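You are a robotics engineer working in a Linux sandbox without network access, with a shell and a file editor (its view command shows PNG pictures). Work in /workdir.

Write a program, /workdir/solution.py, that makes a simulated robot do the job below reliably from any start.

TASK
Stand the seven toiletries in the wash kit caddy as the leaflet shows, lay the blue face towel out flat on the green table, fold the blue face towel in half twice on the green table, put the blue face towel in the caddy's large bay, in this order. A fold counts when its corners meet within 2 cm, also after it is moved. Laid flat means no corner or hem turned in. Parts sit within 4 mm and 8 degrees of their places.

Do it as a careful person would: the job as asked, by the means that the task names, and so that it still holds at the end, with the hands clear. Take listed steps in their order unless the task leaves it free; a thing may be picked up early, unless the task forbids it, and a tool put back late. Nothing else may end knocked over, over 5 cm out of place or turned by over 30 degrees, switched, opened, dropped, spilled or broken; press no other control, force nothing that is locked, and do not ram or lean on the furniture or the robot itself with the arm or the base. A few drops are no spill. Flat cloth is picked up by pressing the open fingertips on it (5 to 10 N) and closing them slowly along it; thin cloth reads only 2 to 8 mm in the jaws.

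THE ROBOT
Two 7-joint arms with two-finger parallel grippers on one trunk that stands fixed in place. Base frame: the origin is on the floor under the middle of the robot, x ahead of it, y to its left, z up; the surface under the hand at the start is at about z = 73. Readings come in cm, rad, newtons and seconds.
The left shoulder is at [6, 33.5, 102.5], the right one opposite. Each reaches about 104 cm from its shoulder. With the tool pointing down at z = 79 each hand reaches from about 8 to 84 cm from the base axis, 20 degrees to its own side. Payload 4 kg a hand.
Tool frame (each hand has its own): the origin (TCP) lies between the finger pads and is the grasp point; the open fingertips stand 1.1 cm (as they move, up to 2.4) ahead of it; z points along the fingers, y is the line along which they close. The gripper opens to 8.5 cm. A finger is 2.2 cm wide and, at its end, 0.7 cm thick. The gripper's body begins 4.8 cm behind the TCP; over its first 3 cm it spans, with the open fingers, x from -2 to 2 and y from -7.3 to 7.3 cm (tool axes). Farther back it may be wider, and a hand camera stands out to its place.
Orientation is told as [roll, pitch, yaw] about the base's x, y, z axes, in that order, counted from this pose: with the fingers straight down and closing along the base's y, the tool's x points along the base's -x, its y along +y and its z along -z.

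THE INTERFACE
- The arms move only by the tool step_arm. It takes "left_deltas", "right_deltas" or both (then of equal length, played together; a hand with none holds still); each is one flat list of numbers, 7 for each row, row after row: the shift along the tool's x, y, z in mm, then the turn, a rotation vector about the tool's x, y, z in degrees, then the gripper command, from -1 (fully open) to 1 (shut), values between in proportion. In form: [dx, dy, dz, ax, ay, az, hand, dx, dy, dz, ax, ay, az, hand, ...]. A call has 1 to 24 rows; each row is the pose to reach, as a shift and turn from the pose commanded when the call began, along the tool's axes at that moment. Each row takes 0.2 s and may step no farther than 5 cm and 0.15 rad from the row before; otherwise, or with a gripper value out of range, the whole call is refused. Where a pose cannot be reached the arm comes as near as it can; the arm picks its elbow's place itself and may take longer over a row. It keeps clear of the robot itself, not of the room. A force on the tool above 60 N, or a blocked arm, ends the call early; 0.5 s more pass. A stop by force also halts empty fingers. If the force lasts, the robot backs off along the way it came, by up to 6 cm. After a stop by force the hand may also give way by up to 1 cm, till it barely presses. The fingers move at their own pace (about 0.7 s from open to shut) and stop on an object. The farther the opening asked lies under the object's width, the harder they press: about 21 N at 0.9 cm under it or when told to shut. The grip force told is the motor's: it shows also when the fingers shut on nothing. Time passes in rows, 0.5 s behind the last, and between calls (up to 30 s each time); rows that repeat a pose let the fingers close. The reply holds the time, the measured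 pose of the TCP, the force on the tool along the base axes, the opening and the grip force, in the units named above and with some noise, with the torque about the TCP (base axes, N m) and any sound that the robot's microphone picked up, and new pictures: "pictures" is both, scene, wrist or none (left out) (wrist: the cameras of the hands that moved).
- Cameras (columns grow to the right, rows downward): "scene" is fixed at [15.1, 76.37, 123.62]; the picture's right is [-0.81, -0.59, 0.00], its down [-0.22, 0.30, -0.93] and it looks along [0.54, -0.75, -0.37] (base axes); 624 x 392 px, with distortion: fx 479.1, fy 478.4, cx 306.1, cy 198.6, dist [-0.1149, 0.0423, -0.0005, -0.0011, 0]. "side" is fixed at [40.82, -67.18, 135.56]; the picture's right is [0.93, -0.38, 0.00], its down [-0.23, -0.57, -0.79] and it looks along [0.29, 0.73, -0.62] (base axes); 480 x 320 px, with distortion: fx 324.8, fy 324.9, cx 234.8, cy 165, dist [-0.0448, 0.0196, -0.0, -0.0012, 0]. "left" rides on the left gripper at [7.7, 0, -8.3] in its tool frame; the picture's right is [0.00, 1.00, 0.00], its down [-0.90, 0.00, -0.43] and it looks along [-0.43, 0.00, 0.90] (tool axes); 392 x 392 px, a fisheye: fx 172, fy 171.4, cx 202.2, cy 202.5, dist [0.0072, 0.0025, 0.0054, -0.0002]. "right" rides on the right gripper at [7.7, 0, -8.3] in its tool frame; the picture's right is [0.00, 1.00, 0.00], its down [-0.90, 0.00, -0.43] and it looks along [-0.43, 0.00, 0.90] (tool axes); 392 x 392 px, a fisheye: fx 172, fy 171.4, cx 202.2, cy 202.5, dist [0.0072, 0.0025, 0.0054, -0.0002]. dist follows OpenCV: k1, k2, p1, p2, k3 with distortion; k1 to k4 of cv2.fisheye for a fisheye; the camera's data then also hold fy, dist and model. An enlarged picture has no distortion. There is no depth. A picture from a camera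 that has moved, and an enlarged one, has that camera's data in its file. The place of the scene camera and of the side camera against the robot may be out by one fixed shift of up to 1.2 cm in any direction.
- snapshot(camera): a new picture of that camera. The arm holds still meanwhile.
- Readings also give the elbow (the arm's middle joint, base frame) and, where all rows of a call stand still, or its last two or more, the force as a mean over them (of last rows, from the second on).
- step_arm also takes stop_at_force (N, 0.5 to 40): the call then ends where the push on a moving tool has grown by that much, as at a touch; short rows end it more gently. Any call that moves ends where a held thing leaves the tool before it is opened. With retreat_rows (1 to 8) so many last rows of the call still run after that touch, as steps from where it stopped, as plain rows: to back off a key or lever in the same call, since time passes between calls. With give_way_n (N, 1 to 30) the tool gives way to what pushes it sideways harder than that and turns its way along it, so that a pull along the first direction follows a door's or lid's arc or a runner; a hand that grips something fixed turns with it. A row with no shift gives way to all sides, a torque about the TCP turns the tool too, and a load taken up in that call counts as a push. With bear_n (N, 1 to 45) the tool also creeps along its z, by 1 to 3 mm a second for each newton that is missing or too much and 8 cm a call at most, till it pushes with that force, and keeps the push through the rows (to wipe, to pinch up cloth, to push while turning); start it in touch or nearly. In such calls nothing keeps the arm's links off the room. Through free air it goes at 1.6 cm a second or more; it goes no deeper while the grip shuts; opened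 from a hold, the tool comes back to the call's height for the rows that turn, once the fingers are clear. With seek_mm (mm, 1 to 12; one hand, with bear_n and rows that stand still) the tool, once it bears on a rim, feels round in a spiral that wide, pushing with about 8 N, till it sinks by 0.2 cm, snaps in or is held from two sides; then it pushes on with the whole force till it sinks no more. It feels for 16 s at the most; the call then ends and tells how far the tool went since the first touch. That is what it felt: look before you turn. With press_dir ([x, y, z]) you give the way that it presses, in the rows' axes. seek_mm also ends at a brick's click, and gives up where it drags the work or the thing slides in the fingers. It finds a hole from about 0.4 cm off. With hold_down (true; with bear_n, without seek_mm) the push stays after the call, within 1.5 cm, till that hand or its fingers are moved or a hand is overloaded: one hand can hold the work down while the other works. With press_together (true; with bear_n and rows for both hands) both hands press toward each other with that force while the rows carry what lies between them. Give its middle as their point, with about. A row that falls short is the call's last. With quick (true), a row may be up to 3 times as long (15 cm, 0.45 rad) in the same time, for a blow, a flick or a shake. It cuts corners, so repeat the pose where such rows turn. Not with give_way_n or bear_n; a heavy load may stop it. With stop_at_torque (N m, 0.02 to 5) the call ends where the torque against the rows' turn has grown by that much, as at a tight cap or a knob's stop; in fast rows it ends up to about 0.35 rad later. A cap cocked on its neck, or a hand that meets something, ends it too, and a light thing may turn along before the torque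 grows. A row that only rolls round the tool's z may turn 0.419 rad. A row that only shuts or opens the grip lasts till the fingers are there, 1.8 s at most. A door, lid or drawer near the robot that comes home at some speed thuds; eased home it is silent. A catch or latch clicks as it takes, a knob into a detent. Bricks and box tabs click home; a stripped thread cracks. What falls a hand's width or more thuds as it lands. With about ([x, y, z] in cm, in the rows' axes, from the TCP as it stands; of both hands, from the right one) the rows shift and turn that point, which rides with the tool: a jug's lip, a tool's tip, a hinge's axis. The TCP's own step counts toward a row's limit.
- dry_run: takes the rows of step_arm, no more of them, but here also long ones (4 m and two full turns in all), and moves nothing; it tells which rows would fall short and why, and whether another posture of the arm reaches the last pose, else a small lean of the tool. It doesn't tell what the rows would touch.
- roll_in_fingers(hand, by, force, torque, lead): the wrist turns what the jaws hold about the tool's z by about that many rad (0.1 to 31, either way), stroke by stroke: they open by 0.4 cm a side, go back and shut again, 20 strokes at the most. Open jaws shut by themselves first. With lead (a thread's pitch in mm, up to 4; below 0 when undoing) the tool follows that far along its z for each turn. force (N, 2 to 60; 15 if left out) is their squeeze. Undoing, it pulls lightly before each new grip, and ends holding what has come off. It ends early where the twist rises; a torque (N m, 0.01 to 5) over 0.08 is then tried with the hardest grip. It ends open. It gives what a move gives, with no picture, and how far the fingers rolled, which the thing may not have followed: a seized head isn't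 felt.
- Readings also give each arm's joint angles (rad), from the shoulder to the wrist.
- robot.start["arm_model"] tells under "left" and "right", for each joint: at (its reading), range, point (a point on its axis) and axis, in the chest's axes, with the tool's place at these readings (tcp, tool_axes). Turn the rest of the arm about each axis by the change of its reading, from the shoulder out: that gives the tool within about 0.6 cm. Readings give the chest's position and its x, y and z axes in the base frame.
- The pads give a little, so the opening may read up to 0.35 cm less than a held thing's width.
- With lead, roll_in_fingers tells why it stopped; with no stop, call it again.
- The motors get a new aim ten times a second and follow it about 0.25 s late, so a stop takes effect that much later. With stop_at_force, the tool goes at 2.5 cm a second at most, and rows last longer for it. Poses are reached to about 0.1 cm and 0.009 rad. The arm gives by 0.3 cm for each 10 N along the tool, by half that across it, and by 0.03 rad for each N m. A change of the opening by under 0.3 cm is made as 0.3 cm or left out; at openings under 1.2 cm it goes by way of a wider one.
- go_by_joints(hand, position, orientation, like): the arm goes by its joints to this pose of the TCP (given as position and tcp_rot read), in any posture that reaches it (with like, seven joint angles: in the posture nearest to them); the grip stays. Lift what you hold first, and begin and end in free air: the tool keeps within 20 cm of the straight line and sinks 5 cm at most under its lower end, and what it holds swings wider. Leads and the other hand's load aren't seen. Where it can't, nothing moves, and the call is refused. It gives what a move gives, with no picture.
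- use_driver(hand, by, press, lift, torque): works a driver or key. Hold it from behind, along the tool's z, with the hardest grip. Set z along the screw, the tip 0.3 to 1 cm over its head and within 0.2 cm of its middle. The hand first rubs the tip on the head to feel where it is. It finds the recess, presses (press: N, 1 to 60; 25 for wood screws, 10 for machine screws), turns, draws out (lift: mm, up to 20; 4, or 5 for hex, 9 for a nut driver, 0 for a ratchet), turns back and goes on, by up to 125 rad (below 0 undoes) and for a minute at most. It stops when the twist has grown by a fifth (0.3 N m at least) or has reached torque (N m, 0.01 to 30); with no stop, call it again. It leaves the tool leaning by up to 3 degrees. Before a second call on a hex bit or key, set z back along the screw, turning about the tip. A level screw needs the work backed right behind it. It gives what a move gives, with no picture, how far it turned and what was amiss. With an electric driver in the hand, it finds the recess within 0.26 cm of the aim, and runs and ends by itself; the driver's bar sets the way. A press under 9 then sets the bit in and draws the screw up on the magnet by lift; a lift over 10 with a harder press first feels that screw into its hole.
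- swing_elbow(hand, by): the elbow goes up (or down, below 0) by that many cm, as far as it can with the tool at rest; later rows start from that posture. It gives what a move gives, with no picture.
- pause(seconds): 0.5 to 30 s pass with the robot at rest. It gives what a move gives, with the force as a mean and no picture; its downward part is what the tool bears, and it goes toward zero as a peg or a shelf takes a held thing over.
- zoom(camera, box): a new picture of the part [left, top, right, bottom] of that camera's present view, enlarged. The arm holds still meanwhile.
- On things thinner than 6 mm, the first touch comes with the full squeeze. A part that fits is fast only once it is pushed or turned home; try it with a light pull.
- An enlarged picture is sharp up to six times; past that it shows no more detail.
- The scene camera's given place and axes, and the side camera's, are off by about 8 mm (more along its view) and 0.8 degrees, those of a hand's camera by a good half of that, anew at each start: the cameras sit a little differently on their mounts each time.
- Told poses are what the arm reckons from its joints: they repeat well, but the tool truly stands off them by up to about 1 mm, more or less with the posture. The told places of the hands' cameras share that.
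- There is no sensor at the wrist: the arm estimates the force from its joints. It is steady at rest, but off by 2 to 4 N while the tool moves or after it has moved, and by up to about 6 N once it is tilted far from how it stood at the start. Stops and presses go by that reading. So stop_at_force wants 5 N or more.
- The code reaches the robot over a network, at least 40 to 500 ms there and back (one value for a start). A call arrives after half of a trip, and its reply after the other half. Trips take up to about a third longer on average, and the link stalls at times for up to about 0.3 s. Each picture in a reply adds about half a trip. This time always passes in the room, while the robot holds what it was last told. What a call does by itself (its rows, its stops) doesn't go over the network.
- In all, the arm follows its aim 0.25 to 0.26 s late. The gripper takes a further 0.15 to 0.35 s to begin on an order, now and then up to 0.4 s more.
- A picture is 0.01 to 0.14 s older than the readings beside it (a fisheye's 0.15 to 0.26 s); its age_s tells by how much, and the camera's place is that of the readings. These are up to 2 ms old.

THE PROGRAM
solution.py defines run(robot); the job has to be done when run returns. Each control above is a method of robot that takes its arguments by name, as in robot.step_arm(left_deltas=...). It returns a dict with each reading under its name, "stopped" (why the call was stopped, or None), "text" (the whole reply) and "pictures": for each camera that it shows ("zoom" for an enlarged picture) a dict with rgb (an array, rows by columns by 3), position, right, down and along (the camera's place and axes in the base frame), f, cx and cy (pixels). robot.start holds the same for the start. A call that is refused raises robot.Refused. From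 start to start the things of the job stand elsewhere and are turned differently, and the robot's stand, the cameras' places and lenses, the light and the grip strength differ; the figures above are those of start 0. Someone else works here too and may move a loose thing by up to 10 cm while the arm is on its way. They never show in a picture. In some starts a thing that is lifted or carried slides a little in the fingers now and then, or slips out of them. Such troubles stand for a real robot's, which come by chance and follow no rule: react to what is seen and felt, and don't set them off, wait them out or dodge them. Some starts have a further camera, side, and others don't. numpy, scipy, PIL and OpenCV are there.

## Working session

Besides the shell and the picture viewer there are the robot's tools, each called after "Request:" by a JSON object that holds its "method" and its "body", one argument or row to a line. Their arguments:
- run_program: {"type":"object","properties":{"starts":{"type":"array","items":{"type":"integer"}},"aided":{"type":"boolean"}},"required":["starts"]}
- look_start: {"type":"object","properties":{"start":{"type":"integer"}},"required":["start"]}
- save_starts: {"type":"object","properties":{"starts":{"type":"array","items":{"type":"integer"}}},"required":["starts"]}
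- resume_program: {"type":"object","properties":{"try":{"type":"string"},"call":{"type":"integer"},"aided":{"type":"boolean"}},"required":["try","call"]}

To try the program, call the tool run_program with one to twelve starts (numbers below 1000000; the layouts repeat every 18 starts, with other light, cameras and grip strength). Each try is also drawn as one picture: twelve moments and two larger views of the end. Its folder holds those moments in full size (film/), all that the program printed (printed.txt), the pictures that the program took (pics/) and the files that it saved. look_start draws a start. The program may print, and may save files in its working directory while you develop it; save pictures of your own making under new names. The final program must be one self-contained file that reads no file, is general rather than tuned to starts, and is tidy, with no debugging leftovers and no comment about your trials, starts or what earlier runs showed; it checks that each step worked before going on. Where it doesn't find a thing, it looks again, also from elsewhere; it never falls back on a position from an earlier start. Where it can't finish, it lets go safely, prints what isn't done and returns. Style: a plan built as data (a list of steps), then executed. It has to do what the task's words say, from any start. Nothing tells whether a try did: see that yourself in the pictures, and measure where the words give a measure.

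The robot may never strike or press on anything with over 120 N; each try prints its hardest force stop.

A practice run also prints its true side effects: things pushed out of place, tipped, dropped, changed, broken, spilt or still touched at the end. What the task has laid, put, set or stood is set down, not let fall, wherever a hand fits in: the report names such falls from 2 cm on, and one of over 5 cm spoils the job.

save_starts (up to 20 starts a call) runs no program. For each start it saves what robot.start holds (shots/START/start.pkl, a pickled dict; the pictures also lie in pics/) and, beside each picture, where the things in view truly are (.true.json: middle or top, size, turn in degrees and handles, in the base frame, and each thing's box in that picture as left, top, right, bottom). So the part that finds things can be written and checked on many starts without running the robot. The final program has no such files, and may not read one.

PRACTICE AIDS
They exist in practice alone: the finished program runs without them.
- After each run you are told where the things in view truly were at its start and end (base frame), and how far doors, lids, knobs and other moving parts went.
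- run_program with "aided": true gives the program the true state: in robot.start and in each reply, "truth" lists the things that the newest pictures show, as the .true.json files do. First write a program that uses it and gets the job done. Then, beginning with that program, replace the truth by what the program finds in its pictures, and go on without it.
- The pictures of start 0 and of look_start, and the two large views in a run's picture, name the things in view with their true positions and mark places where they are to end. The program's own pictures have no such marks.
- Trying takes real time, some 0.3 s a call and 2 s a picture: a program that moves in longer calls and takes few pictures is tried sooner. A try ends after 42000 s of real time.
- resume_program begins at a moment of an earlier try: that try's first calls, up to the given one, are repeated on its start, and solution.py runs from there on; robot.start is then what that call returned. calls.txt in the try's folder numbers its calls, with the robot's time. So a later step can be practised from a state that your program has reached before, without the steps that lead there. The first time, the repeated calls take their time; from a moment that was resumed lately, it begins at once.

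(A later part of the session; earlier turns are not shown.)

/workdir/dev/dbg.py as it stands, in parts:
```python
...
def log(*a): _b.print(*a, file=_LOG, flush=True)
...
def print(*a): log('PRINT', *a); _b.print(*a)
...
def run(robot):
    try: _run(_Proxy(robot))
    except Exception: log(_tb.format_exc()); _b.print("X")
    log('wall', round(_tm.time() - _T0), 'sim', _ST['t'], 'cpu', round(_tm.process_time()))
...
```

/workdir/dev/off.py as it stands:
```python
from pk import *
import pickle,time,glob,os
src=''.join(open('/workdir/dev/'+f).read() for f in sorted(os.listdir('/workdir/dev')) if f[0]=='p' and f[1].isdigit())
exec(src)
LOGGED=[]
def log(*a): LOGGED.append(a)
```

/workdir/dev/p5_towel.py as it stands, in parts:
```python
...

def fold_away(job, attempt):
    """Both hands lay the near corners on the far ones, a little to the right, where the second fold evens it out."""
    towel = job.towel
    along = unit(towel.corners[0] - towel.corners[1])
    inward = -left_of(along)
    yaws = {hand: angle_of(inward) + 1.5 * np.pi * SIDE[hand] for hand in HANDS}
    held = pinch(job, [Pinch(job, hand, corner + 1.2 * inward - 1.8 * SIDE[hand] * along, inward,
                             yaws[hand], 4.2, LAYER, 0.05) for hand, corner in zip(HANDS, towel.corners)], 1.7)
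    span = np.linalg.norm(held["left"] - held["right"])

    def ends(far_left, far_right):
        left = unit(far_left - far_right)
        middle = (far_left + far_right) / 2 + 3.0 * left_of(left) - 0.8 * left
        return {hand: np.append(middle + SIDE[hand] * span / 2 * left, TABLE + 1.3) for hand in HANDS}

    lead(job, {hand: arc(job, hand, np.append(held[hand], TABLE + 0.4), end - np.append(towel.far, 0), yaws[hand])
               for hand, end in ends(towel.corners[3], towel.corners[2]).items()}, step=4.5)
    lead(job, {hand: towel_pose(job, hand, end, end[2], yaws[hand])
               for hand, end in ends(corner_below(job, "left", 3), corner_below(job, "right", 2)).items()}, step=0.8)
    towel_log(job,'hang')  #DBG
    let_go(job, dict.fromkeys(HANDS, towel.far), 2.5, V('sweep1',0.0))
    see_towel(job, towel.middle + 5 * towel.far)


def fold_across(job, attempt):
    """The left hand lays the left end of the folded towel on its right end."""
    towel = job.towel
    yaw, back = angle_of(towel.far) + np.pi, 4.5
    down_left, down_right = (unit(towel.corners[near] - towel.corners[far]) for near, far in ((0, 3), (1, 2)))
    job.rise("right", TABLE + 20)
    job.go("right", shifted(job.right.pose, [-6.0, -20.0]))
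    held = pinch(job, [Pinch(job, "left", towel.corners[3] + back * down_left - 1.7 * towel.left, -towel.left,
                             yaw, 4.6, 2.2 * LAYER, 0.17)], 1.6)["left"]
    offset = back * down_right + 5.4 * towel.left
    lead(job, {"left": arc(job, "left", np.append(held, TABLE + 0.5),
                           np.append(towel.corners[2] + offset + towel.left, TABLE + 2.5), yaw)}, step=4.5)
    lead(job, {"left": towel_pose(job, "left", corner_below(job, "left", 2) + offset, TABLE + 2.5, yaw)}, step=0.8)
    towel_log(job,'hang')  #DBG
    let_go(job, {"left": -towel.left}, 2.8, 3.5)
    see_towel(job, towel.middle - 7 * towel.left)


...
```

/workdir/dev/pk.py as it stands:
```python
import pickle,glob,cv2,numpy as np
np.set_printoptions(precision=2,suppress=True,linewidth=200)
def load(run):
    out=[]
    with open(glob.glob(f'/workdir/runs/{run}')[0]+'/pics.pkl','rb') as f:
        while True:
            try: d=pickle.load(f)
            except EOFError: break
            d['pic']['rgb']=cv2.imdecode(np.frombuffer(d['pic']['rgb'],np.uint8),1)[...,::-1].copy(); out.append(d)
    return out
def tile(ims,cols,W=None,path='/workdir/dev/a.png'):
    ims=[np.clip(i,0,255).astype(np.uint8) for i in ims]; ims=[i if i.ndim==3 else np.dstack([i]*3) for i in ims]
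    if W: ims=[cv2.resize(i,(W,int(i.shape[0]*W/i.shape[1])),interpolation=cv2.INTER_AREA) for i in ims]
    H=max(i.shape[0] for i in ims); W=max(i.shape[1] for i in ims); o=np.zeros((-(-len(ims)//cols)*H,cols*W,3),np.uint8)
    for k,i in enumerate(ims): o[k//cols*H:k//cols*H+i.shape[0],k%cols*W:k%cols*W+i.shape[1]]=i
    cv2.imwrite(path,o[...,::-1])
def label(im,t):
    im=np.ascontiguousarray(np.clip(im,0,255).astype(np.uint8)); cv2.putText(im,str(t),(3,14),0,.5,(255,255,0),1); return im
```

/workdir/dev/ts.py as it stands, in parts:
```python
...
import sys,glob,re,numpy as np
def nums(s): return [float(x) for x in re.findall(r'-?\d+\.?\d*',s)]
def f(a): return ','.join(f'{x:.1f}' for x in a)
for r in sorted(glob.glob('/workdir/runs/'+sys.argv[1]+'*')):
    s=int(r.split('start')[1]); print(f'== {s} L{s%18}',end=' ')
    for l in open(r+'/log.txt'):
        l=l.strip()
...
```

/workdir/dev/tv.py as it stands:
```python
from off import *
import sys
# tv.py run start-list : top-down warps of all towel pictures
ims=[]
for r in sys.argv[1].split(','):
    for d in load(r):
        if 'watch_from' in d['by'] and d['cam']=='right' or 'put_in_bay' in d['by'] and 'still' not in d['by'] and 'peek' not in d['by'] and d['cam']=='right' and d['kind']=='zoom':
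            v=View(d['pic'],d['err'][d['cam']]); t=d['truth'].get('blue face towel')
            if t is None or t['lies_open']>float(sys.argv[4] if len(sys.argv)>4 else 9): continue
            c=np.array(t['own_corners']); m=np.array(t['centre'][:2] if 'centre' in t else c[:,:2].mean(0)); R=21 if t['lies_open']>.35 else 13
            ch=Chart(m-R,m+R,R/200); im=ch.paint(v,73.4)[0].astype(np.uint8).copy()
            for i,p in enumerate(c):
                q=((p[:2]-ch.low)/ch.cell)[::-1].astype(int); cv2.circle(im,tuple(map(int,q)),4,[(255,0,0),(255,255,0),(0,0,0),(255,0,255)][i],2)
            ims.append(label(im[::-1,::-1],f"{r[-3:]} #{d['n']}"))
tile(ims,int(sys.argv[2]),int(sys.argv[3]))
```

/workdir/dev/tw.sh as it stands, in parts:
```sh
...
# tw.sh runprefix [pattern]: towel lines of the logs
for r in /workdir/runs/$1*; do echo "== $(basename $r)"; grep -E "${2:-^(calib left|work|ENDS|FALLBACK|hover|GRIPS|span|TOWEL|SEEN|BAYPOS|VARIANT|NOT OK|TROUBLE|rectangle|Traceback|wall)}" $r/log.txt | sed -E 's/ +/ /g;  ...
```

```bash
cd /workdir && cat > dev/tf.py <<'EOF'
# towel states in the towel's own frame: tf.py run
import sys,glob,re,numpy as np
def nums(s): return np.array([float(x) for x in re.findall(r'-?\d+\.?\d*',s)])
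def f(a): return ','.join(f'{x:4.1f}' for x in a)
for r in sorted(glob.glob('/workdir/runs/'+sys.argv[1]+'*')):
    s=int(r.split('start')[1]); R=None; out=[]
    for l in open(r+'/log.txt'):
        if l.startswith('VARIANT'): out.append(l[8:].strip().replace(' ','='))
        if not l.startswith('TOWEL'): continue
        m=re.search(r'c2 \[(.*?)\] d0 \[(.*?)\] d1 \[(.*?)\] d3 \[(.*?)\] top (\S+) open (\S+).*hands \[(.*?)\] \[(.*?)\]',l); c2,d0,d1,d3,hl,hr=[nums(m[i]) for i in (1,2,3,4,7,8)]
        if 'fold_away' in l or 'lay_out' in l:
            a=np.arctan2(d3[1],d3[0])-np.pi/2; R=np.array([[np.cos(a),np.sin(a),0],[-np.sin(a),np.cos(a),0],[0,0,1]])
        if R is None: continue
        t='h' if 'hang' in l else ''
        if 'lay_out' in l: out=[f'a{np.degrees(a):.1f}']; base=c2; continue
        if 'fold_away' in l: out.append(f'{t}F1 a{np.degrees(a):.1f} m[{f((R@(c2-base))[:2])}] L[{f(R@(d0-d3))}] R[{f(R@d1)}]'+(f' hands[{f((R@(hl-d3))[:2])}][{f((R@hr)[:2])}]' if t else '')); base=c2
        elif 'fold_across' in l: out.append(f'{t}F2 m[{f((R@(c2-base))[:2])}] 0[{f(R@d0)}] 1[{f(R@d1)}] 3[{f(R@d3)}]'+(f' hand[{f((R@hl)[:2])}]' if t else '')); base=c2
    print('==',s,' '.join(o if o[:2] not in('hF',) else '\n  '+o for o in out))
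EOF
python3 dev/tf.py 013; cd dev; python3 tv.py 013_start199,013_start200,013_start207,013_start202 3 440 0.6
```

```text
== 198 a6.6 
  hF1 a7.0 m[ 0.2,-0.0] L[-3.1,-0.6, 1.2] R[-3.4,-1.2, 1.1] hands[-3.0,-2.3][-3.9, 0.1] sweep1=0 F1 a7.6 m[ 0.4,-0.1] L[ 0.1,-0.7, 1.1] R[ 0.1,-1.3, 1.0] 
  hF2 m[ 0.1,-0.0] 0[-0.3, 4.0, 5.7] 1[ 0.1,-1.3, 0.9] 3[-1.5, 4.6, 4.3] hand[-4.9, 4.2] F2 m[-0.3,-0.5] 0[ 0.5,-0.7, 1.4] 1[ 0.1,-1.2, 0.6] 3[ 0.1, 0.8, 2.3] back3=6.5 w3=7.0 sweep3=0
== 199 a-2.0 
  hF1 a0.6 m[ 0.6, 0.3] L[-2.5,-0.9, 1.2] R[-3.2,-0.7, 2.6] hands[-2.3,-2.5][-3.3, 0.7] sweep1=0 F1 a0.2 m[ 0.1,-0.0] L[ 1.1,-1.3, 1.2] R[-1.5,-1.4, 0.3] 
  hF2 m[ 0.0, 0.1] 0[-1.8, 3.9, 4.7] 1[-1.4,-1.3, 0.3] 3[-3.5, 5.6, 2.5] hand[-5.5, 4.1] F2 m[-0.0,-0.1] 0[-2.0,-1.0, 1.6] 1[-1.6,-1.4, 0.3] 3[-3.7,-0.1, 2.2] back3=6.5 w3=6.0 sweep3=0
== 200 a-4.1 
  hF1 a-2.8 m[-0.2,-0.2] L[-2.3,-1.2, 1.2] R[-3.0,-0.7, 2.7] hands[-2.2,-2.4][-3.0, 0.8] sweep1=0 F1 a-3.5 m[ 0.1,-0.1] L[ 0.9,-1.3, 1.1] R[-1.1,-1.5, 0.2] 
  hF2 m[ 0.1, 0.5] 0[-0.4, 2.1, 4.8] 1[-1.1,-1.4, 0.3] 3[-2.0, 6.3, 2.2] hand[-5.5, 4.2] F2 m[ 0.0, 0.0] 0[-0.2,-0.2, 1.5] 1[-1.1,-1.5, 0.2] 3[-0.9, 0.3, 2.4] back3=4.5 w3=7.0 sweep3=2.5
== 201 a-6.1 
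  hF1 a-5.3 m[ 0.4, 0.0] L[-3.3,-0.9, 2.0] R[-3.6,-1.2, 1.4] hands[-2.9,-2.5][-3.3, 0.7] sweep1=2.0 F1 a-5.1 m[ 0.1,-0.1] L[ 0.5,-0.8, 0.9] R[-0.5,-1.1, 1.2] 
  hF2 m[-0.2,-0.2] 0[-1.1, 4.9, 4.8] 1[-0.5,-1.0, 1.0] 3[-1.7, 5.8, 2.7] hand[-5.3, 4.2] F2 m[-0.2,-0.6] 0[-1.1,-0.6, 1.5] 1[-0.4,-0.9, 0.7] 3[-1.1, 0.5, 2.3] back3=4.5 w3=6.0 sweep3=2.5
== 202 a4.3 
  hF1 a5.3 m[ 0.5, 0.3] L[-3.1,-0.7, 0.7] R[-3.4,-1.2, 1.5] hands[-2.6,-2.2][-3.5, 0.3] sweep1=2.0 F1 a4.7 m[-0.0,-0.1] L[ 0.3,-0.7, 0.6] R[-0.1,-1.1, 1.3] 
  hF2 m[-0.0,-0.1] 0[-0.4, 4.7, 5.5] 1[-0.1,-1.1, 1.0] 3[-2.6, 6.9, 2.3] hand[-4.9, 4.3] F2 m[-0.0,-0.4] 0[-0.0,-0.4, 1.7] 1[-0.2,-1.1, 0.7] 3[-0.2, 0.6, 2.1] back3=4.5 w3=7.0 sweep3=0
== 203 a-0.8 
  hF1 a0.4 m[ 0.1, 0.1] L[-2.9,-1.3, 1.1] R[-3.1,-0.3, 2.8] hands[-2.7,-2.9][-3.1, 1.3] sweep1=2.0 F1 a0.6 m[ 0.2,-0.0] L[ 0.4,-1.4, 1.3] R[-0.7,-0.6, 0.8] 
  hF2 m[ 0.1, 0.7] 0[-0.4, 3.6, 4.9] 1[-0.7,-0.6, 0.8] 3[-2.0, 6.6, 2.4] hand[-5.1, 4.3] F2 m[ 0.0, 0.0] 0[-0.3, 0.3, 1.4] 1[-0.7,-0.7, 0.6] 3[-0.8, 0.9, 2.3] back3=4.5 w3=6.0 sweep3=0
== 204 a-6.0 
  hF1 a-5.1 m[ 0.3,-0.1] L[-2.8,-0.8, 1.3] R[-3.3,-1.0, 1.3] hands[-3.0,-2.5][-3.2, 0.7] sweep1=0 F1 a-4.9 m[ 0.2,-0.1] L[ 0.6,-0.8, 1.5] R[-0.3,-0.8, 1.2] 
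  hF2 m[-0.0,-0.6] 0[-1.4, 4.7, 5.4] 1[-0.4,-0.8, 1.1] 3[-1.8, 5.8, 2.7] hand[-5.4, 4.6] F2 m[-0.1,-0.5] 0[-0.9,-0.8, 1.4] 1[-0.4,-0.8, 0.6] 3[-1.1, 0.4, 2.4] back3=6.5 w3=7.0 sweep3=2.5
== 205 
== 206 a-1.2 
  hF1 a0.8 m[-0.1, 0.0] L[-2.2,-0.9, 0.3] R[-3.2,-0.9, 1.4] hands[-2.1,-2.5][-3.2, 0.7] sweep1=0 F1 a0.8 m[ 0.2, 0.1] L[ 1.0,-0.9, 0.5] R[-0.2,-1.0, 1.2] 
  hF2 m[-0.0,-0.3] 0[-0.9, 3.7, 4.7] 1[-0.2,-1.0, 1.0] 3[-2.0, 5.5, 2.7] hand[-4.8, 4.2] F2 m[-0.1,-0.1] 0[-1.0,-0.5, 1.3] 1[-0.1,-1.0, 0.8] 3[-1.3, 0.5, 2.0] back3=6.5 w3=7.0 sweep3=0
== 207 a-4.8 
  hF1 a-3.2 m[ 0.8, 0.1] L[-3.2,-0.9, 1.8] R[-3.5,-1.0, 1.5] hands[-2.8,-2.4][-3.4, 0.6] sweep1=2.0 F1 a-1.8 m[ 0.5, 0.0] L[ 0.9,-1.3, 0.9] R[-0.6,-1.0, 1.1] 
  hF2 m[ 0.1, 0.0] 0[-1.5, 4.3, 4.0] 1[-0.6,-1.1, 1.0] 3[-3.2, 5.7, 3.9] hand[-5.2, 4.1] F2 m[ 0.1, 0.3] 0[-1.8,-0.9, 1.2] 1[-0.5,-1.0, 0.8] 3[-3.0, 0.7, 2.7] back3=6.5 w3=6.0 sweep3=0
== 208 a-3.2 
  hF1 a-1.0 m[ 0.1, 0.2] L[-2.4,-1.0, 0.8] R[-3.2,-0.8, 1.4] hands[-2.2,-2.7][-2.9, 1.2] sweep1=2.0 F1 a-1.0 m[ 0.3, 0.1] L[ 1.2,-1.2, 0.8] R[-0.2,-1.1, 1.2] 
  hF2 m[-0.2,-0.3] 0[-1.1, 4.3, 4.2] 1[-0.2,-1.2, 1.1] 3[-2.8, 5.9, 3.2] hand[-4.4, 4.2] F2 m[ 0.0,-0.2] 0[-0.9,-0.1, 1.4] 1[-0.1,-1.1, 0.9] 3[-1.7, 1.1, 2.0] back3=4.5 w3=7.0 sweep3=2.5
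== 209 a8.7
```

View /workdir/dev/a.png

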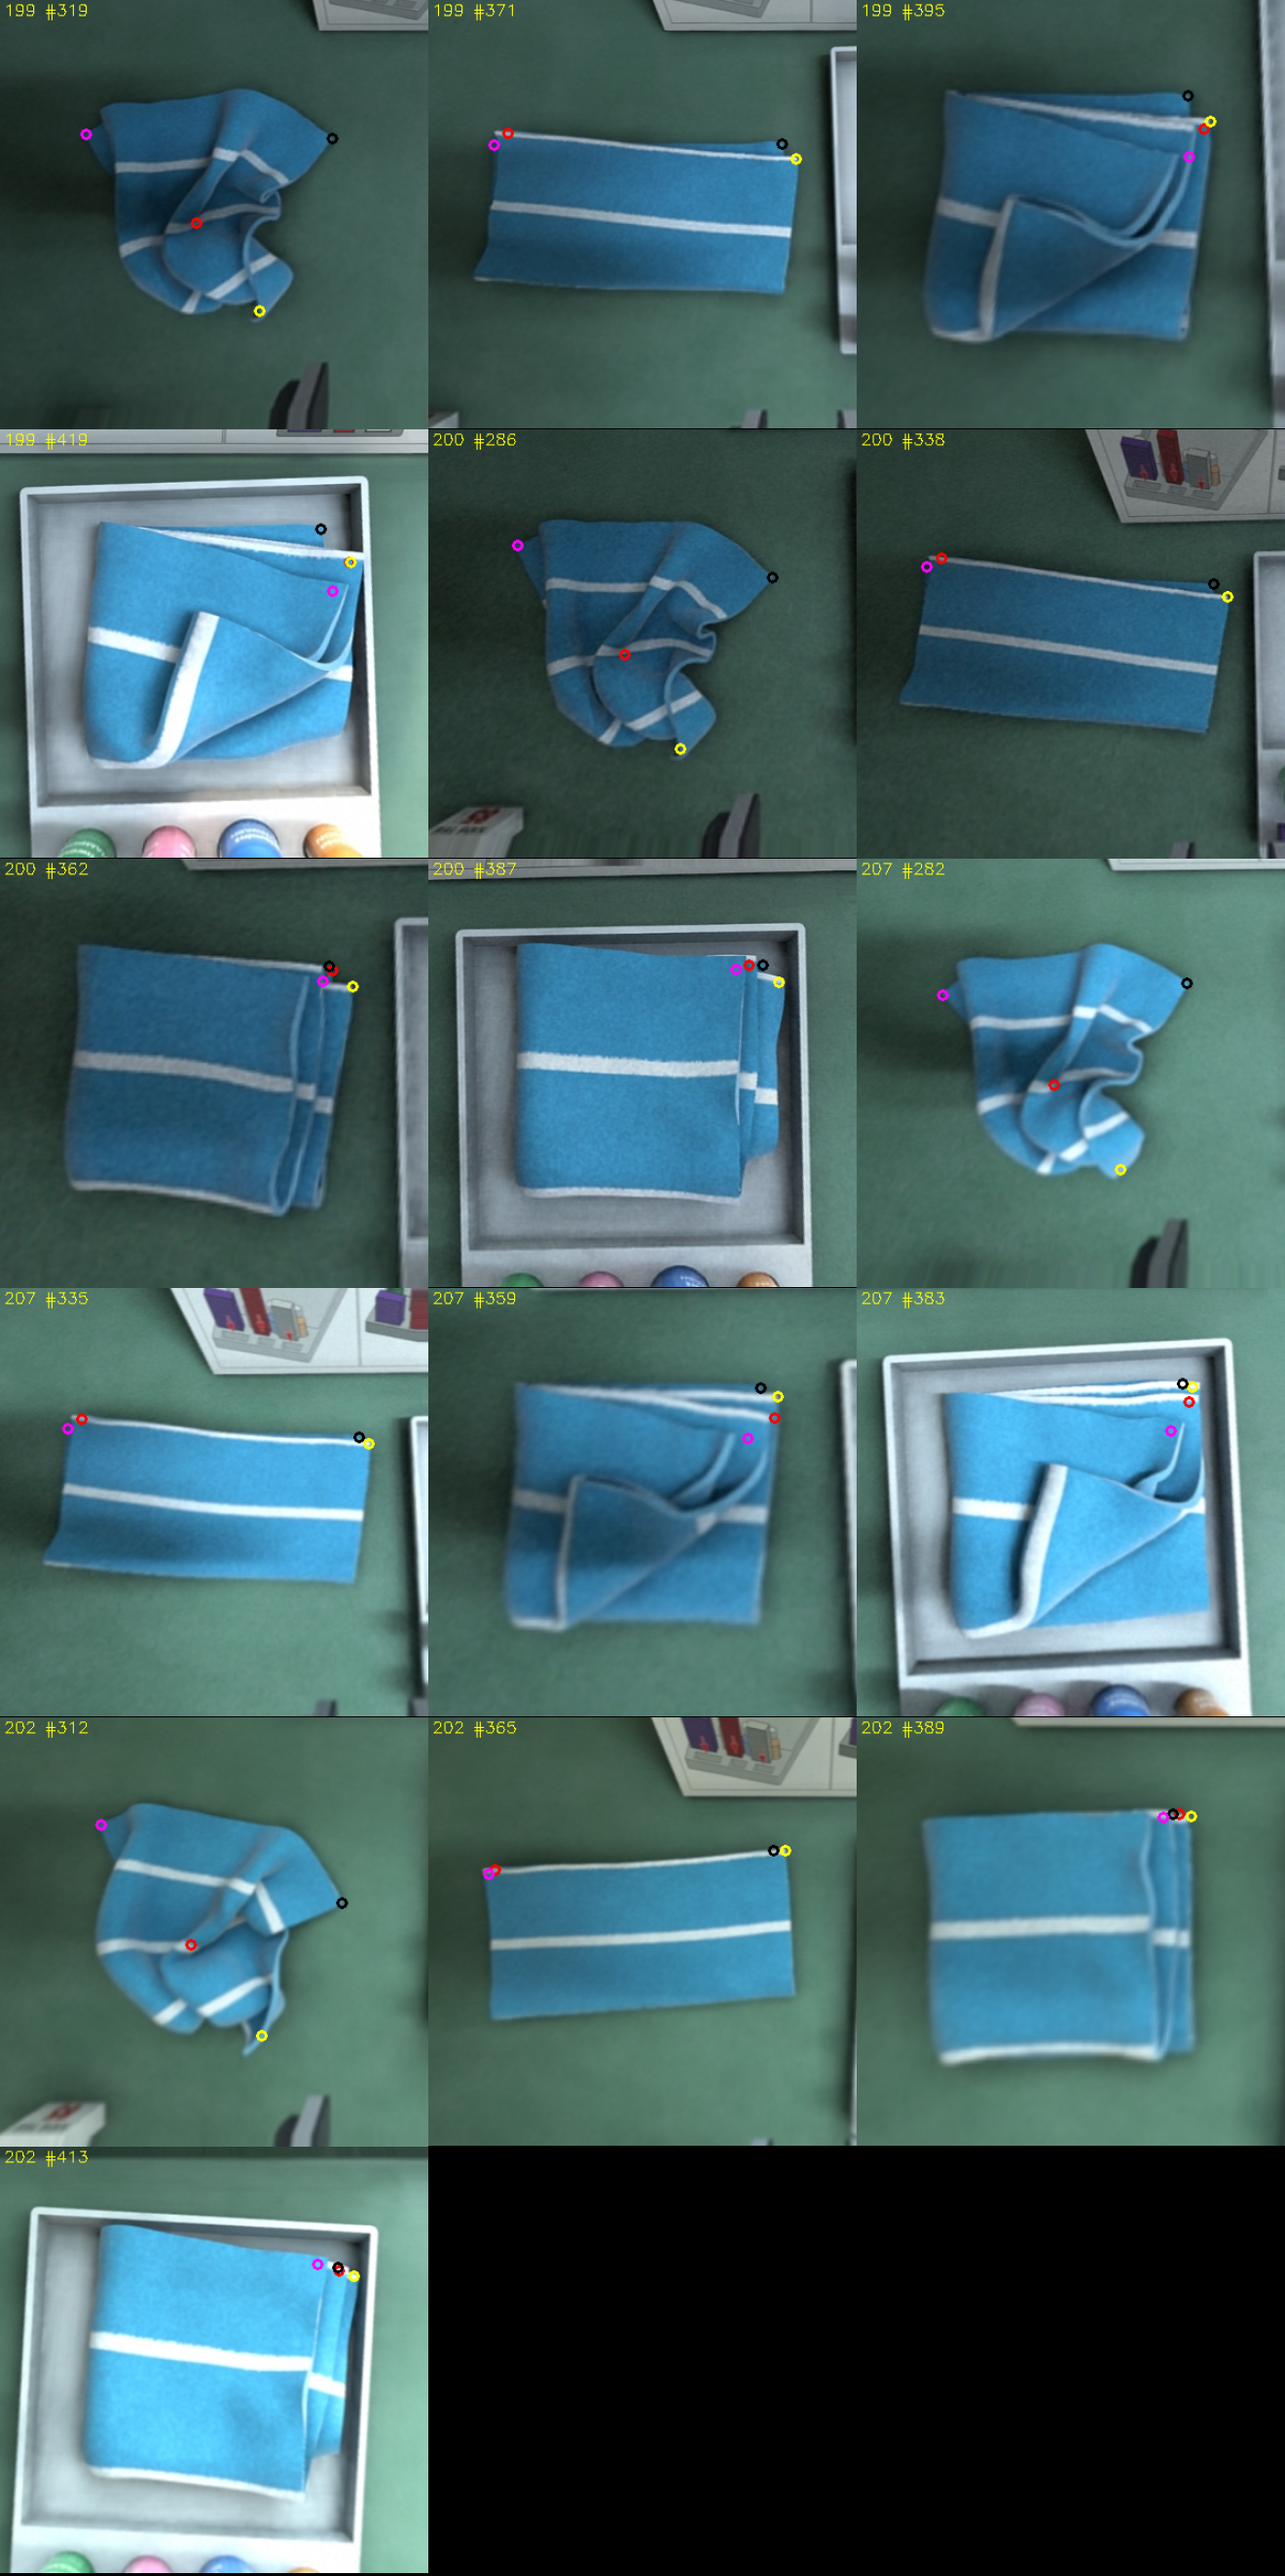

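```bash
cd /workdir
for s in 198 199 203; do echo == $s; n=$(grep -n -m1 'slipped out' runs/013_start$s/log.txt | cut -d: -f1); sed -n "$((n-9)),$((n+1))p" runs/013_start$s/log.txt | sed -E 's/ q\[[^]]*\]//g; s/ +/ /g; s/\[ /[/g; s/np.float64//g; s/array//g' | cut -c1-170; done; echo == 205; sed -n 280,300p runs/013_start205/log.txt | sed -E 's/ +/ /g; s/\[ /[/g; s/np.float64//g; s/array//g' | cut -c1-190
```

```text
== 198
#86 149s step pick R[73.3 -32.22 85.24][0 0 88] F[0 0 -1] w3.76 g0
#88 150s zoom pick
still 0.69 0.0
#89 153s step pick R[73.2 -32.18 79.13][0 0 88] F[0 1 0] w3.76 g0
#90 154s step grip<pick R[73.19 -32.17 79.12][0 0 88] F[0 1 0] w2.75 g17
#92 156s zoom picture<__init__<pick
gripped [-0.05 0.03 6.12] True
carry 78.4 [67.31 -23.59]
#93 159s step carry<insert R[64.81 -19.98 84.45][0 0 89] F[0 0 0] w2.24 g0 STOP stopped in row 12 (right hand): the held thing left the tool; the commanded pose is now th
TROUBLE the cologne bottle slipped out of the fingers
#95 160s zoom 
== 199
#139 238s step pick R[62.46 -39.1 84.24][0 0 95] F[-1 -1 0] w3.32 g0
#141 239s zoom pick
still 0.69 0.0
#142 243s step pick R[62.6 -38.99 78.22][0 0 95] F[0 0 1] w3.32 g0
#143 244s step grip<pick R[62.61 -38.98 78.24][0 0 96] F[0 0 0] w2.32 g16
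#145 245s zoom picture<__init__<pick
gripped [0.01 0.04 5.24] True
carry 78.4 [57.19 -35.49]
#146 247s step carry<insert R[60.76 -37.83 83.69][0 0 95] F[0 -2 -1] w1.81 g3 STOP stopped in row 5 (right hand): the held thing left the tool; the commanded pose is now 
TROUBLE the lotion bottle slipped out of the fingers
#148 248s zoom 
== 203
#263 457s zoom pick
still 0.75 0.0
#264 460s step pick R[35.98 -16.23 83.62][0 0 -81] F[-2 1 -1] w4.01 g0
#265 461s step settle<pick R[36.03 -16.21 83.76][0 0 -81] F[-1 0 0] w4.01 g0
#266 463s step grip<pick R[36.02 -16.19 83.77][0 0 -81] F[-1 0 0] w2.93 g21
#268 465s zoom picture<__init__<pick
gripped [-0. -0.12 10.77] True
carry 78.4 [41.11 -25.89]
#269 468s step carry<insert R[41.35 -26.04 89.06][0 1 -38] F[-1 0 -1] w2.4 g0 STOP stopped in row 10 (right hand): the held thing left the tool; the commanded pose is now
TROUBLE the toothpaste box slipped out of the fingers
#271 469s zoom 
== 205
stowed soap box True
#233 389s step go<look_down_on<locate R[40.89 6.87 90.64][0 0 0] F[1 0 0] w5.76 g0 q[-2.1 -0.7 -2.7 1.4 -0.3 1.1 2.6]
#235 391s zoom look_down_on<locate
fit_standing talc box [33.17 7.1 2.14] 1.0
colours 1.0 1.0
grip talc box ((1.4805461623311276), ([33.17, 7.1 , 77.9 , 0. , 0. , 0.56]), (3.8), (0.0013413077101091945))
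#236 394s step pick R[33.15 7.07 83.8 ][0 0 32] F[1 -3 0] w4.74 g0 q[-2. -0.7 -2.9 1.7 -0.2 0.8 3. ]
#238 395s zoom pick
still 1.0 0.0
#239 399s step pick R[33.16 7.1 77.95][0 0 32] F[-1 -2 0] w4.74 g0 q[-2. -0.8 -2.9 1.7 -0.3 0.7 3. ]
#240 401s step grip<pick R[33.17 7.11 77.95][0 0 32] F[0 -1 1] w3.71 g23 q[-2. -0.8 -2.9 1.7 -0.3 0.7 3. ]
#242 402s zoom picture<__init__<pick
gripped [-0.03 0.02 4.96] True
carry 81.6 [37.22 -10.43]
#243 408s step carry<insert R[41.02 -26.77 86.34][-1 0 1] F[1 0 0] w3.71 g22 q[-2.9 -0.4 -3. 2.1 -0. 0.7 3.1]
TROUBLE the talc box could not be carried
#245 409s zoom 
#246 414s step R[41. -26.76 80.37][-1 0 1] F[1 -2 0] w3.71 g22 q[-2.9 -0.5 -3.1 2.1 -0. 0.5 3.1] STOP stopped in row 17 (right hand): the force on the tool changed by as much as was asked; t
#247 416s step grip R[40.96 -26.87 80.36][-1 0 1] F[0 -1 -1] w4.51 g0 q[-3. -0.5 -3.1 2.1 -0. 0.5 3.1]
#248 417s step rise<go<look_down_on<is_stowed R[41.01 -26.78 90.47][-1 0 0] F[0 -2 0] w4.51 g0 q[-3. -0.3 -3. 2. -0. 0.8 3.1]
#249 418s step go<look_down_on<is_stowed R[41.86 -26.88 90.46][-1 0 0] F[0 -1 -1] w4.51 g0 q[-3. -0.3 -3. 2. -0. 0.8 3.1]
```

```bash
cd /workdir && grep -n -E 'TROUBLE|calib|peaks|fit_standing|colours|still|stowed|spot' runs/013_start209/log.txt | sed -E 's/ +/ /g; s/\[ /[/g; s/np.float64//g; s/array//g' | cut -c1-150 | head -90; grep -h -E 'SLID' runs/013*/log.txt | wc -l
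```

```text
5:spot [61.3 -27.3 -0.02] 0.7363161444664001
6:#5 10s step go<calibrate<find_caddy R[47.9 -18.47 106.82][0 -1 -69] F[0 0 1] w8.53 g0 q[-0.3 0.5 -1. 1.4 0.4 1.5 1.2]
7:#7 11s zoom calibrate<find_caddy
8:#8 14s step go<calibrate<find_caddy R[48. -48.34 106.81][0 0 -69] F[-1 1 -1] w8.53 g0 q[-1. 0.5 -1. 1.4 0.4 1.5 1.9]
9:#10 15s zoom calibrate<find_caddy
10:#11 18s step go<calibrate<find_caddy R[54.97 -34.55 88.04][0 0 -69] F[1 0 -1] w8.53 g0 q[-0.5 0.8 -0.8 1.6 0.6 1.1 1.5]
11:#13 19s zoom calibrate<find_caddy
12:#14 21s step rise<go<calibrate<find_caddy R[54.96 -34.54 92.9 ][0 0 -69] F[0 1 0] w8.53 g0 q[-0.5 0.7 -0.9 1.5 0.6 1.2 1.5]
13:#15 24s step go<calibrate<find_caddy R[44.89 -29.71 96.84][0 0 -161] F[1 1 0] w8.53 g0 q[-0.4 0.3 -0.6 1.8 0.2 1.1 0. ]
14:#17 25s zoom calibrate<find_caddy
15:#18 29s step go<calibrate<find_caddy R[49.91 -19.97 87.93][0 0 108] F[0 1 -2] w8.53 g0 q[0.2 0.5 -0.2 1.7 0.1 0.9 -1.6]
16:#20 30s zoom calibrate<find_caddy
17:calib right [61.13 -27.82 -0.03 -0.34 -0.26 1.03] [-0.36 -0.5 -0.11] 0.9444058373870744
20:#23 57s go_b swing<go<calibrate<match_cameras L[44.3 -7.44 103.1 ][0 0 178] F[0 0 1] w8.53 g0 q[0.7 0.6 -0.3 1. 0.2 1.5 -0.9]
21:#24 58s step go<calibrate<match_cameras L[44.34 -7.43 102.99][0 0 178] F[1 0 1] w8.53 g0 q[0.7 0.6 -0.3 1. 0.2 1.5 -0.9]
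22:#26 59s zoom calibrate<match_cameras
23:#27 62s step go<calibrate<match_cameras L[48.29 -26.46 99.16][14 -7 -120] F[-1 0 1] w8.53 g0 q[0.9 0.9 -0. 0.6 0. 1.3 -2. ]
24:#29 63s zoom calibrate<match_cameras
25:#30 65s step go<calibrate<match_cameras L[44.26 -15.38 89.07][0 0 178] F[1 -1 1] w8.53 g0 q[0.8 0.9 -0.2 1. 0.2 1.3 -1. ]
26:#32 66s zoom calibrate<match_cameras
27:#33 67s step rise<go<calibrate<match_cameras L[44.3 -15.39 92.96][0 0 178] F[0 -1 0] w8.53 g0 q[0.8 0.8 -0.3 1. 0.2 1.4 -1. ]
28:#34 70s step go<calibrate<match_cameras L[49.48 -14.52 95.16][0 0 108] F[0 0 1] w8.53 g0 q[0.7 0.9 -0.5 0.7 0.4 1.5 0.3]
29:#36 71s zoom calibrate<match_cameras
30:calib left [61.21 -27.83 -0.02 -0.3 -0.31 0.43] [0.09 -0.32 -0.34] 0.9512619669277633
39:peaks shampoo bottle [41.46 -21.08 0.31 41.46 -49.08 0.01 46.71 -22.33 0. ]
40:peaks cologne bottle [42.71 -37.83 0.1 82.96 -2.58 0.03 78.96 -5.08 0.01]
41:peaks mouthwash bottle [46.46 -43.08 0.09 56.71 -3.58 0.01 63.96 0.67 0.01]
42:peaks lotion bottle [63.71 -42.58 0.21 41.46 14.17 0.02 58.46 -51.33 0.01]
43:peaks soap box [47.21 -13.33 0.81 46.71 -17.83 0.04 78.21 -34.33 0.02]
44:peaks toothpaste box [40.96 7.17 0.38 48.46 -51.33 0.09 81.21 -6.58 0.08]
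45:peaks talc box [40.96 -5.83 0.78 80.46 -40.33 0.38 79.71 -28.33 0.29]
48:fit_standing shampoo bottle [41.59 -20.99 -0. ] 0.97
49:colours 1.0 0.54
57:fit_standing shampoo bottle [41.56 -20.96 0. ] 1.0
58:colours 1.0 0.53
62:still 0.75 0.0
87:#81 142s step rise<go<look_down_on<is_stowed R[54.3 -21.11 90.73][0 0 89] F[-1 0 0] w3.48 g0 q[0. 0.6 -0.3 1.5 0.2 1. -2. ]
88:#82 143s step go<look_down_on<is_stowed R[54.78 -13.41 90.68][0 0 89] F[0 0 0] w3.48 g0 q[0.2 0.7 -0.3 1.4 0.2 1.1 -2.1]
89:#84 144s zoom look_down_on<is_stowed
90:fit_standing shampoo bottle [54.36 -21.06 0. ] 1.0
91:colours 1.0 0.51
92:stowed shampoo bottle True
95:fit_standing cologne bottle [42.98 -37.74 0. ] 0.72
96:colours 0.35 0.36
106:peaks cologne bottle [42.89 -37.57 0.14 82.39 -3.82 0.02 45.64 -42.07 0.01]
107:peaks mouthwash bottle [46.39 -43.32 0.1 56.39 -2.57 0.01 63.89 0.43 0.01]
108:peaks lotion bottle [63.89 -42.82 0.2 41.39 14.18 0.01 41.64 -49.07 0.01]
109:peaks soap box [47.39 -13.57 0.81 46.64 -18.07 0.03 78.14 -34.32 0.02]
110:peaks toothpaste box [40.89 6.93 0.38 48.39 -50.82 0.09 48.89 -55.32 0.07]
111:peaks talc box [40.89 -6.07 0.78 80.64 -40.07 0.36 79.89 -28.32 0.32]
114:fit_standing cologne bottle [43.07 -37.76 0. ] 0.91
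115:colours 0.53 0.32
123:peaks cologne bottle [42.89 -37.57 0.11 82.89 -2.82 0.02 78.89 -5.07 0.01]
124:peaks mouthwash bottle [46.89 -43.32 0.08 57.14 -2.82 0.01 55.64 1.43 0.01]
125:peaks lotion bottle [64.14 -42.82 0.12 42.64 -47.57 0.01 42.39 11.18 0. ]
126:peaks soap box [47.14 -13.07 0.8 49.39 -17.07 0.06 78.89 -33.07 0.02]
127:peaks toothpaste box [40.89 7.43 0.72 50.14 -48.82 0.09 42.39 3.18 0.08]
128:peaks talc box [40.89 -6.07 0.79 79.89 -4.07 0.36 80.89 -27.57 0.36]
131:fit_standing cologne bottle [43.09 -37.77 0. ] 0.97
132:colours 1.0 0.38
140:fit_standing cologne bottle [42.95 -37.75 0. ] 0.84
141:colours 0.35 0.27
142:TROUBLE the cologne bottle has moved
145:#125 211s step go<look_down_on<is_stowed R[54.55 -17.84 90.63][0 0 88] F[-2 0 0] w4.29 g0 q[0.1 0.6 -0.3 1.5 0.2 1.1 -2.1]
146:#127 212s zoom look_down_on<is_stowed
147:fit_standing cologne bottle [52.88 -26.88 0. ] 0.16
148:stowed cologne bottle False
158:peaks cologne bottle [42.89 -37.82 0.15 82.89 -2.57 0.03 79.14 -5.07 0.01]
159:peaks mouthwash bottle [46.39 -43.32 0.12 56.64 -3.32 0.01 63.89 0.43 0.01]
160:peaks lotion bottle [63.64 -42.82 0.23 41.39 13.93 0.02 41.64 -49.32 0.01]
161:peaks soap box [47.39 -13.57 0.81 46.64 -18.07 0.03 78.14 -34.32 0.02]
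162:peaks toothpaste box [40.89 7.18 0.38 81.39 -6.57 0.08 48.64 -53.82 0.08]
163:peaks talc box [40.89 -5.82 0.78 80.64 -40.32 0.38 79.89 -28.32 0.33]
166:fit_standing cologne bottle [43.07 -37.79 0. ] 0.94
167:colours 0.82 0.39
175:fit_standing cologne bottle [42.96 -37.73 0. ] 0.91
176:colours 0.66 0.34
180:still 0.53 0.0
203:#171 283s step rise<go<look_down_on<is_stowed R[54.26 -25.57 90.65][0 0 88] F[0 0 -2] w3.48 g0 q[-0. 0.6 -0.3 1.6 0.2 1. -1.9]
204:#172 284s step go<look_down_on<is_stowed R[54.66 -17.86 90.7 ][0 0 88] F[1 0 0] w3.48 g0 q[0.1 0.6 -0.3 1.5 0.2 1.1 -2.1]
205:#174 285s zoom look_down_on<is_stowed
206:fit_standing cologne bottle [54.33 -25.56 -0. ] 1.0
207:colours 1.0 0.55
208:stowed cologne bottle True
211:fit_standing mouthwash bottle [46.48 -43.77 0. ] 1.0
212:colours 0.35 0.31
222:peaks mouthwash bottle [46.39 -43.3 0.13 56.64 -3.3 0.01 63.89 1.95 0.01]
223:peaks lotion bottle [63.64 -42.8 0.26 41.39 13.95 0.02 41.64 -49.3 0.01]
224:peaks soap box [47.39 -13.55 0.81 46.64 -18.05 0.03 78.14 -34.3 0.02]
225:peaks toothpaste box [40.89 6.95 0.38 48.89 -54.55 0.08 81.14 -6.55 0.08]
25
```

```bash
cd /workdir/dev && cat > t16.py <<'EOF'
from off import *
import sys
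ims=[]
D=load('013_start209')
for d in D:
    if d['kind']=='zoom' and d['cam']=='right' and (d['by'].startswith('look_down_on') or d['by'].startswith('survey') or d['by'].startswith('pick')) and 40<d['n']<330:
        ims.append((d['n'],d['by'][:18],d['pic']['rgb']))
print([(n,b) for n,b,_ in ims])
sel=[i for i in ims if i[0] in map(int,sys.argv[1:])]
if sel: tile([label(cv2.resize(i[2],(400,int(400*i[2].shape[0]/i[2].shape[1]))),i[0]) for i in sel],3)
EOF
python3 t16.py; cd ..; grep -n -E 'TROUBLE|still|colours' runs/013_start209/log.txt | sed -n 12,60p | tr '\n' ';' | cut -c1-1500; grep -h -E '^slide' runs/013*/log.txt | awk '{gsub(/[][]/," "); if ($2^2+$3^2>0.02 || $5<0.6) print}' | tr -s ' ' | tr '\n' ';' | cut -c1-2500
```

```text
[]
180:still 0.53 0.0;207:colours 1.0 0.55;212:colours 0.35 0.31;230:colours 0.41 0.5;246:colours 0.35 0.28;262:colours 0.52 0.53;263:TROUBLE the mouthwash bottle was not found;285:colours 0.34 0.45;301:colours 0.35 0.29;317:colours 0.35 0.53;318:TROUBLE the mouthwash bottle was not found;328:colours 0.39 0.57;344:colours 0.35 0.58;360:colours 0.7 0.57;369:colours 0.35 0.47;370:TROUBLE the lotion bottle has moved;394:colours 1.0 0.6;403:colours 0.35 0.47;404:TROUBLE the lotion bottle has moved;414:colours 1.0 1.0;423:colours 1.0 1.0;427:still 1.0 0.0;434:TROUBLE the soap box slipped out of the fingers;457:colours 1.0 1.0;461:still 1.0 0.0;487:colours 1.0 1.0;492:colours 1.0 1.0;496:still 1.0 0.0;525:colours 1.0 1.0;531:colours 1.0 1.0;535:still 1.0 0.0;564:colours 1.0 1.0;585:#478 703s zoom still_there<press_on<pinch<lay_out<attempt;587:#479 703s zoom still_there<press_on<pinch<lay_out<attempt;618:#505 754s zoom still_there<press_on<pinch<lay_out<attempt;620:#506 754s zoom still_there<press_on<pinch<lay_out<attempt;624:TROUBLE a hand did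 not reach its place;644:TROUBLE something is in the way of the fingers;
slide 1.05 -0.71 2.35 0.31 -0.19;slide -0.26 0.94 0. 0.26 0.01;slide 0.1 -0.14 0. 0.72 0.7;slide 0.08 -0.12 -0.29 0.78 0.75;slide 0.01 1.13 -2.81 0.48 -0.08;slide 0. 1.16 -2.98 0.43 -0.05;slide -0.09 0.15 0.57 0.83 0.67;slide -0.01 0.19 0. 0.93 0.18;slide -0.26 0.35 1.09 0.67 0.54;slide -0.15 0.3 0.8 0.66 0.48;slide -0.16 0.22 0.97 0.8 0.64;
```

```bash
cd /workdir/dev && cat > t16.py <<'EOF'
from off import *
import sys
ims=[]
D=load(sys.argv[1])
for d in D:
    if d['kind']=='zoom' and d['cam']=='right': ims.append((d['n'],d['by'][:12],d['pic']['rgb']))
if len(sys.argv)<3: print(' '.join(f'{n}:{b}' for n,b,_ in ims))
sel=[i for i in ims if i[0] in map(int,sys.argv[2:])]
if sel: tile([label(cv2.resize(i[2],(380,int(380*i[2].shape[0]/i[2].shape[1])),interpolation=cv2.INTER_AREA),i[0]) for i in sel],min(4,len(sel)))
EOF
python3 t16.py 013_start209 | cut -c1-1500; python3 t16.py 013_start209 | tr ' ' '\n' | grep -c .; grep -h -c SLID ../runs/013*/log.txt | tr '\n' ' '; grep -h -B1 SLID ../runs/013_start20[12]/log.txt | head
```

```text
4:_note<find_c 7:_note<calibr 10:_note<calibr 13:_note<calibr 17:_note<calibr 20:_note<calibr 41:_note<survey 44:_note<survey 47:_note<survey 50:_note<look_d 57:_note<look_d 60:_note<pick 65:_note<pictur 69:_note<pictur 72:_note<pictur 84:_note<look_d 87:_note<look_d 93:_note<survey 96:_note<survey 99:_note<survey 102:_note<look_d 106:_note<survey 109:_note<survey 112:_note<survey 115:_note<look_d 122:_note<look_d 123:_note 127:_note<look_d 133:_note<survey 136:_note<survey 139:_note<survey 142:_note<look_d 149:_note<look_d 152:_note<pick 156:_note<pictur 160:_note<pictur 164:_note<pictur 174:_note<look_d 177:_note<look_d 183:_note<survey 186:_note<survey 189:_note<survey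 192:_note<look_d 196:_note<survey 199:_note<survey 202:_note<survey 205:_note<look_d 209:_note<survey 212:_note<survey 215:_note<survey 218:_note<look_d 219:_note 223:_note<look_d 227:_note<survey 230:_note<survey 233:_note<survey 236:_note<look_d 240:_note<survey 243:_note<survey 246:_note<survey 249:_note<look_d 253:_note<survey 256:_note<survey 259:_note<survey 262:_note<look_d 263:_note 267:_note<look_d 270:_note<look_d 274:_note<survey 277:_note<survey 280:_note<survey 283:_note<look_d 287:_note<survey 290:_note<survey 293:_note<survey 296:_note<look_d 303:_note<look_d 304:_note 308:_note<look_d 314:_note<survey 317:_note<survey 320:_note<survey 323:_note<look_d 330:_note<look_d 331:_note 335:_note<look_d 338:_note<look_d 345:_note<look_d 348:_note<pick 352:_note<pictur 355:_note 360:_note<look_d 364:_n
122
3 2 1 4 2 0 3 0 3 4 2 1 slide [0.01 0.08 0.  ] 0.87 0.53
SLID [ 0.04 -0.    6.16]
--
slide [-0.02 -0.04  0.  ] 0.98 0.67
SLID [-0.04 -0.    4.48]
--
slide [-0.02  0.1   0.11] 0.84 0.56
SLID [-0.06 -0.    4.58]
--
slide [ 0.03  0.03 -0.17] 0.79 0.58
```

```bash
cd /workdir/dev && python3 t16.py 013_start209 44 87 115 122 177 205 270 308
```

```text
(no output)
```

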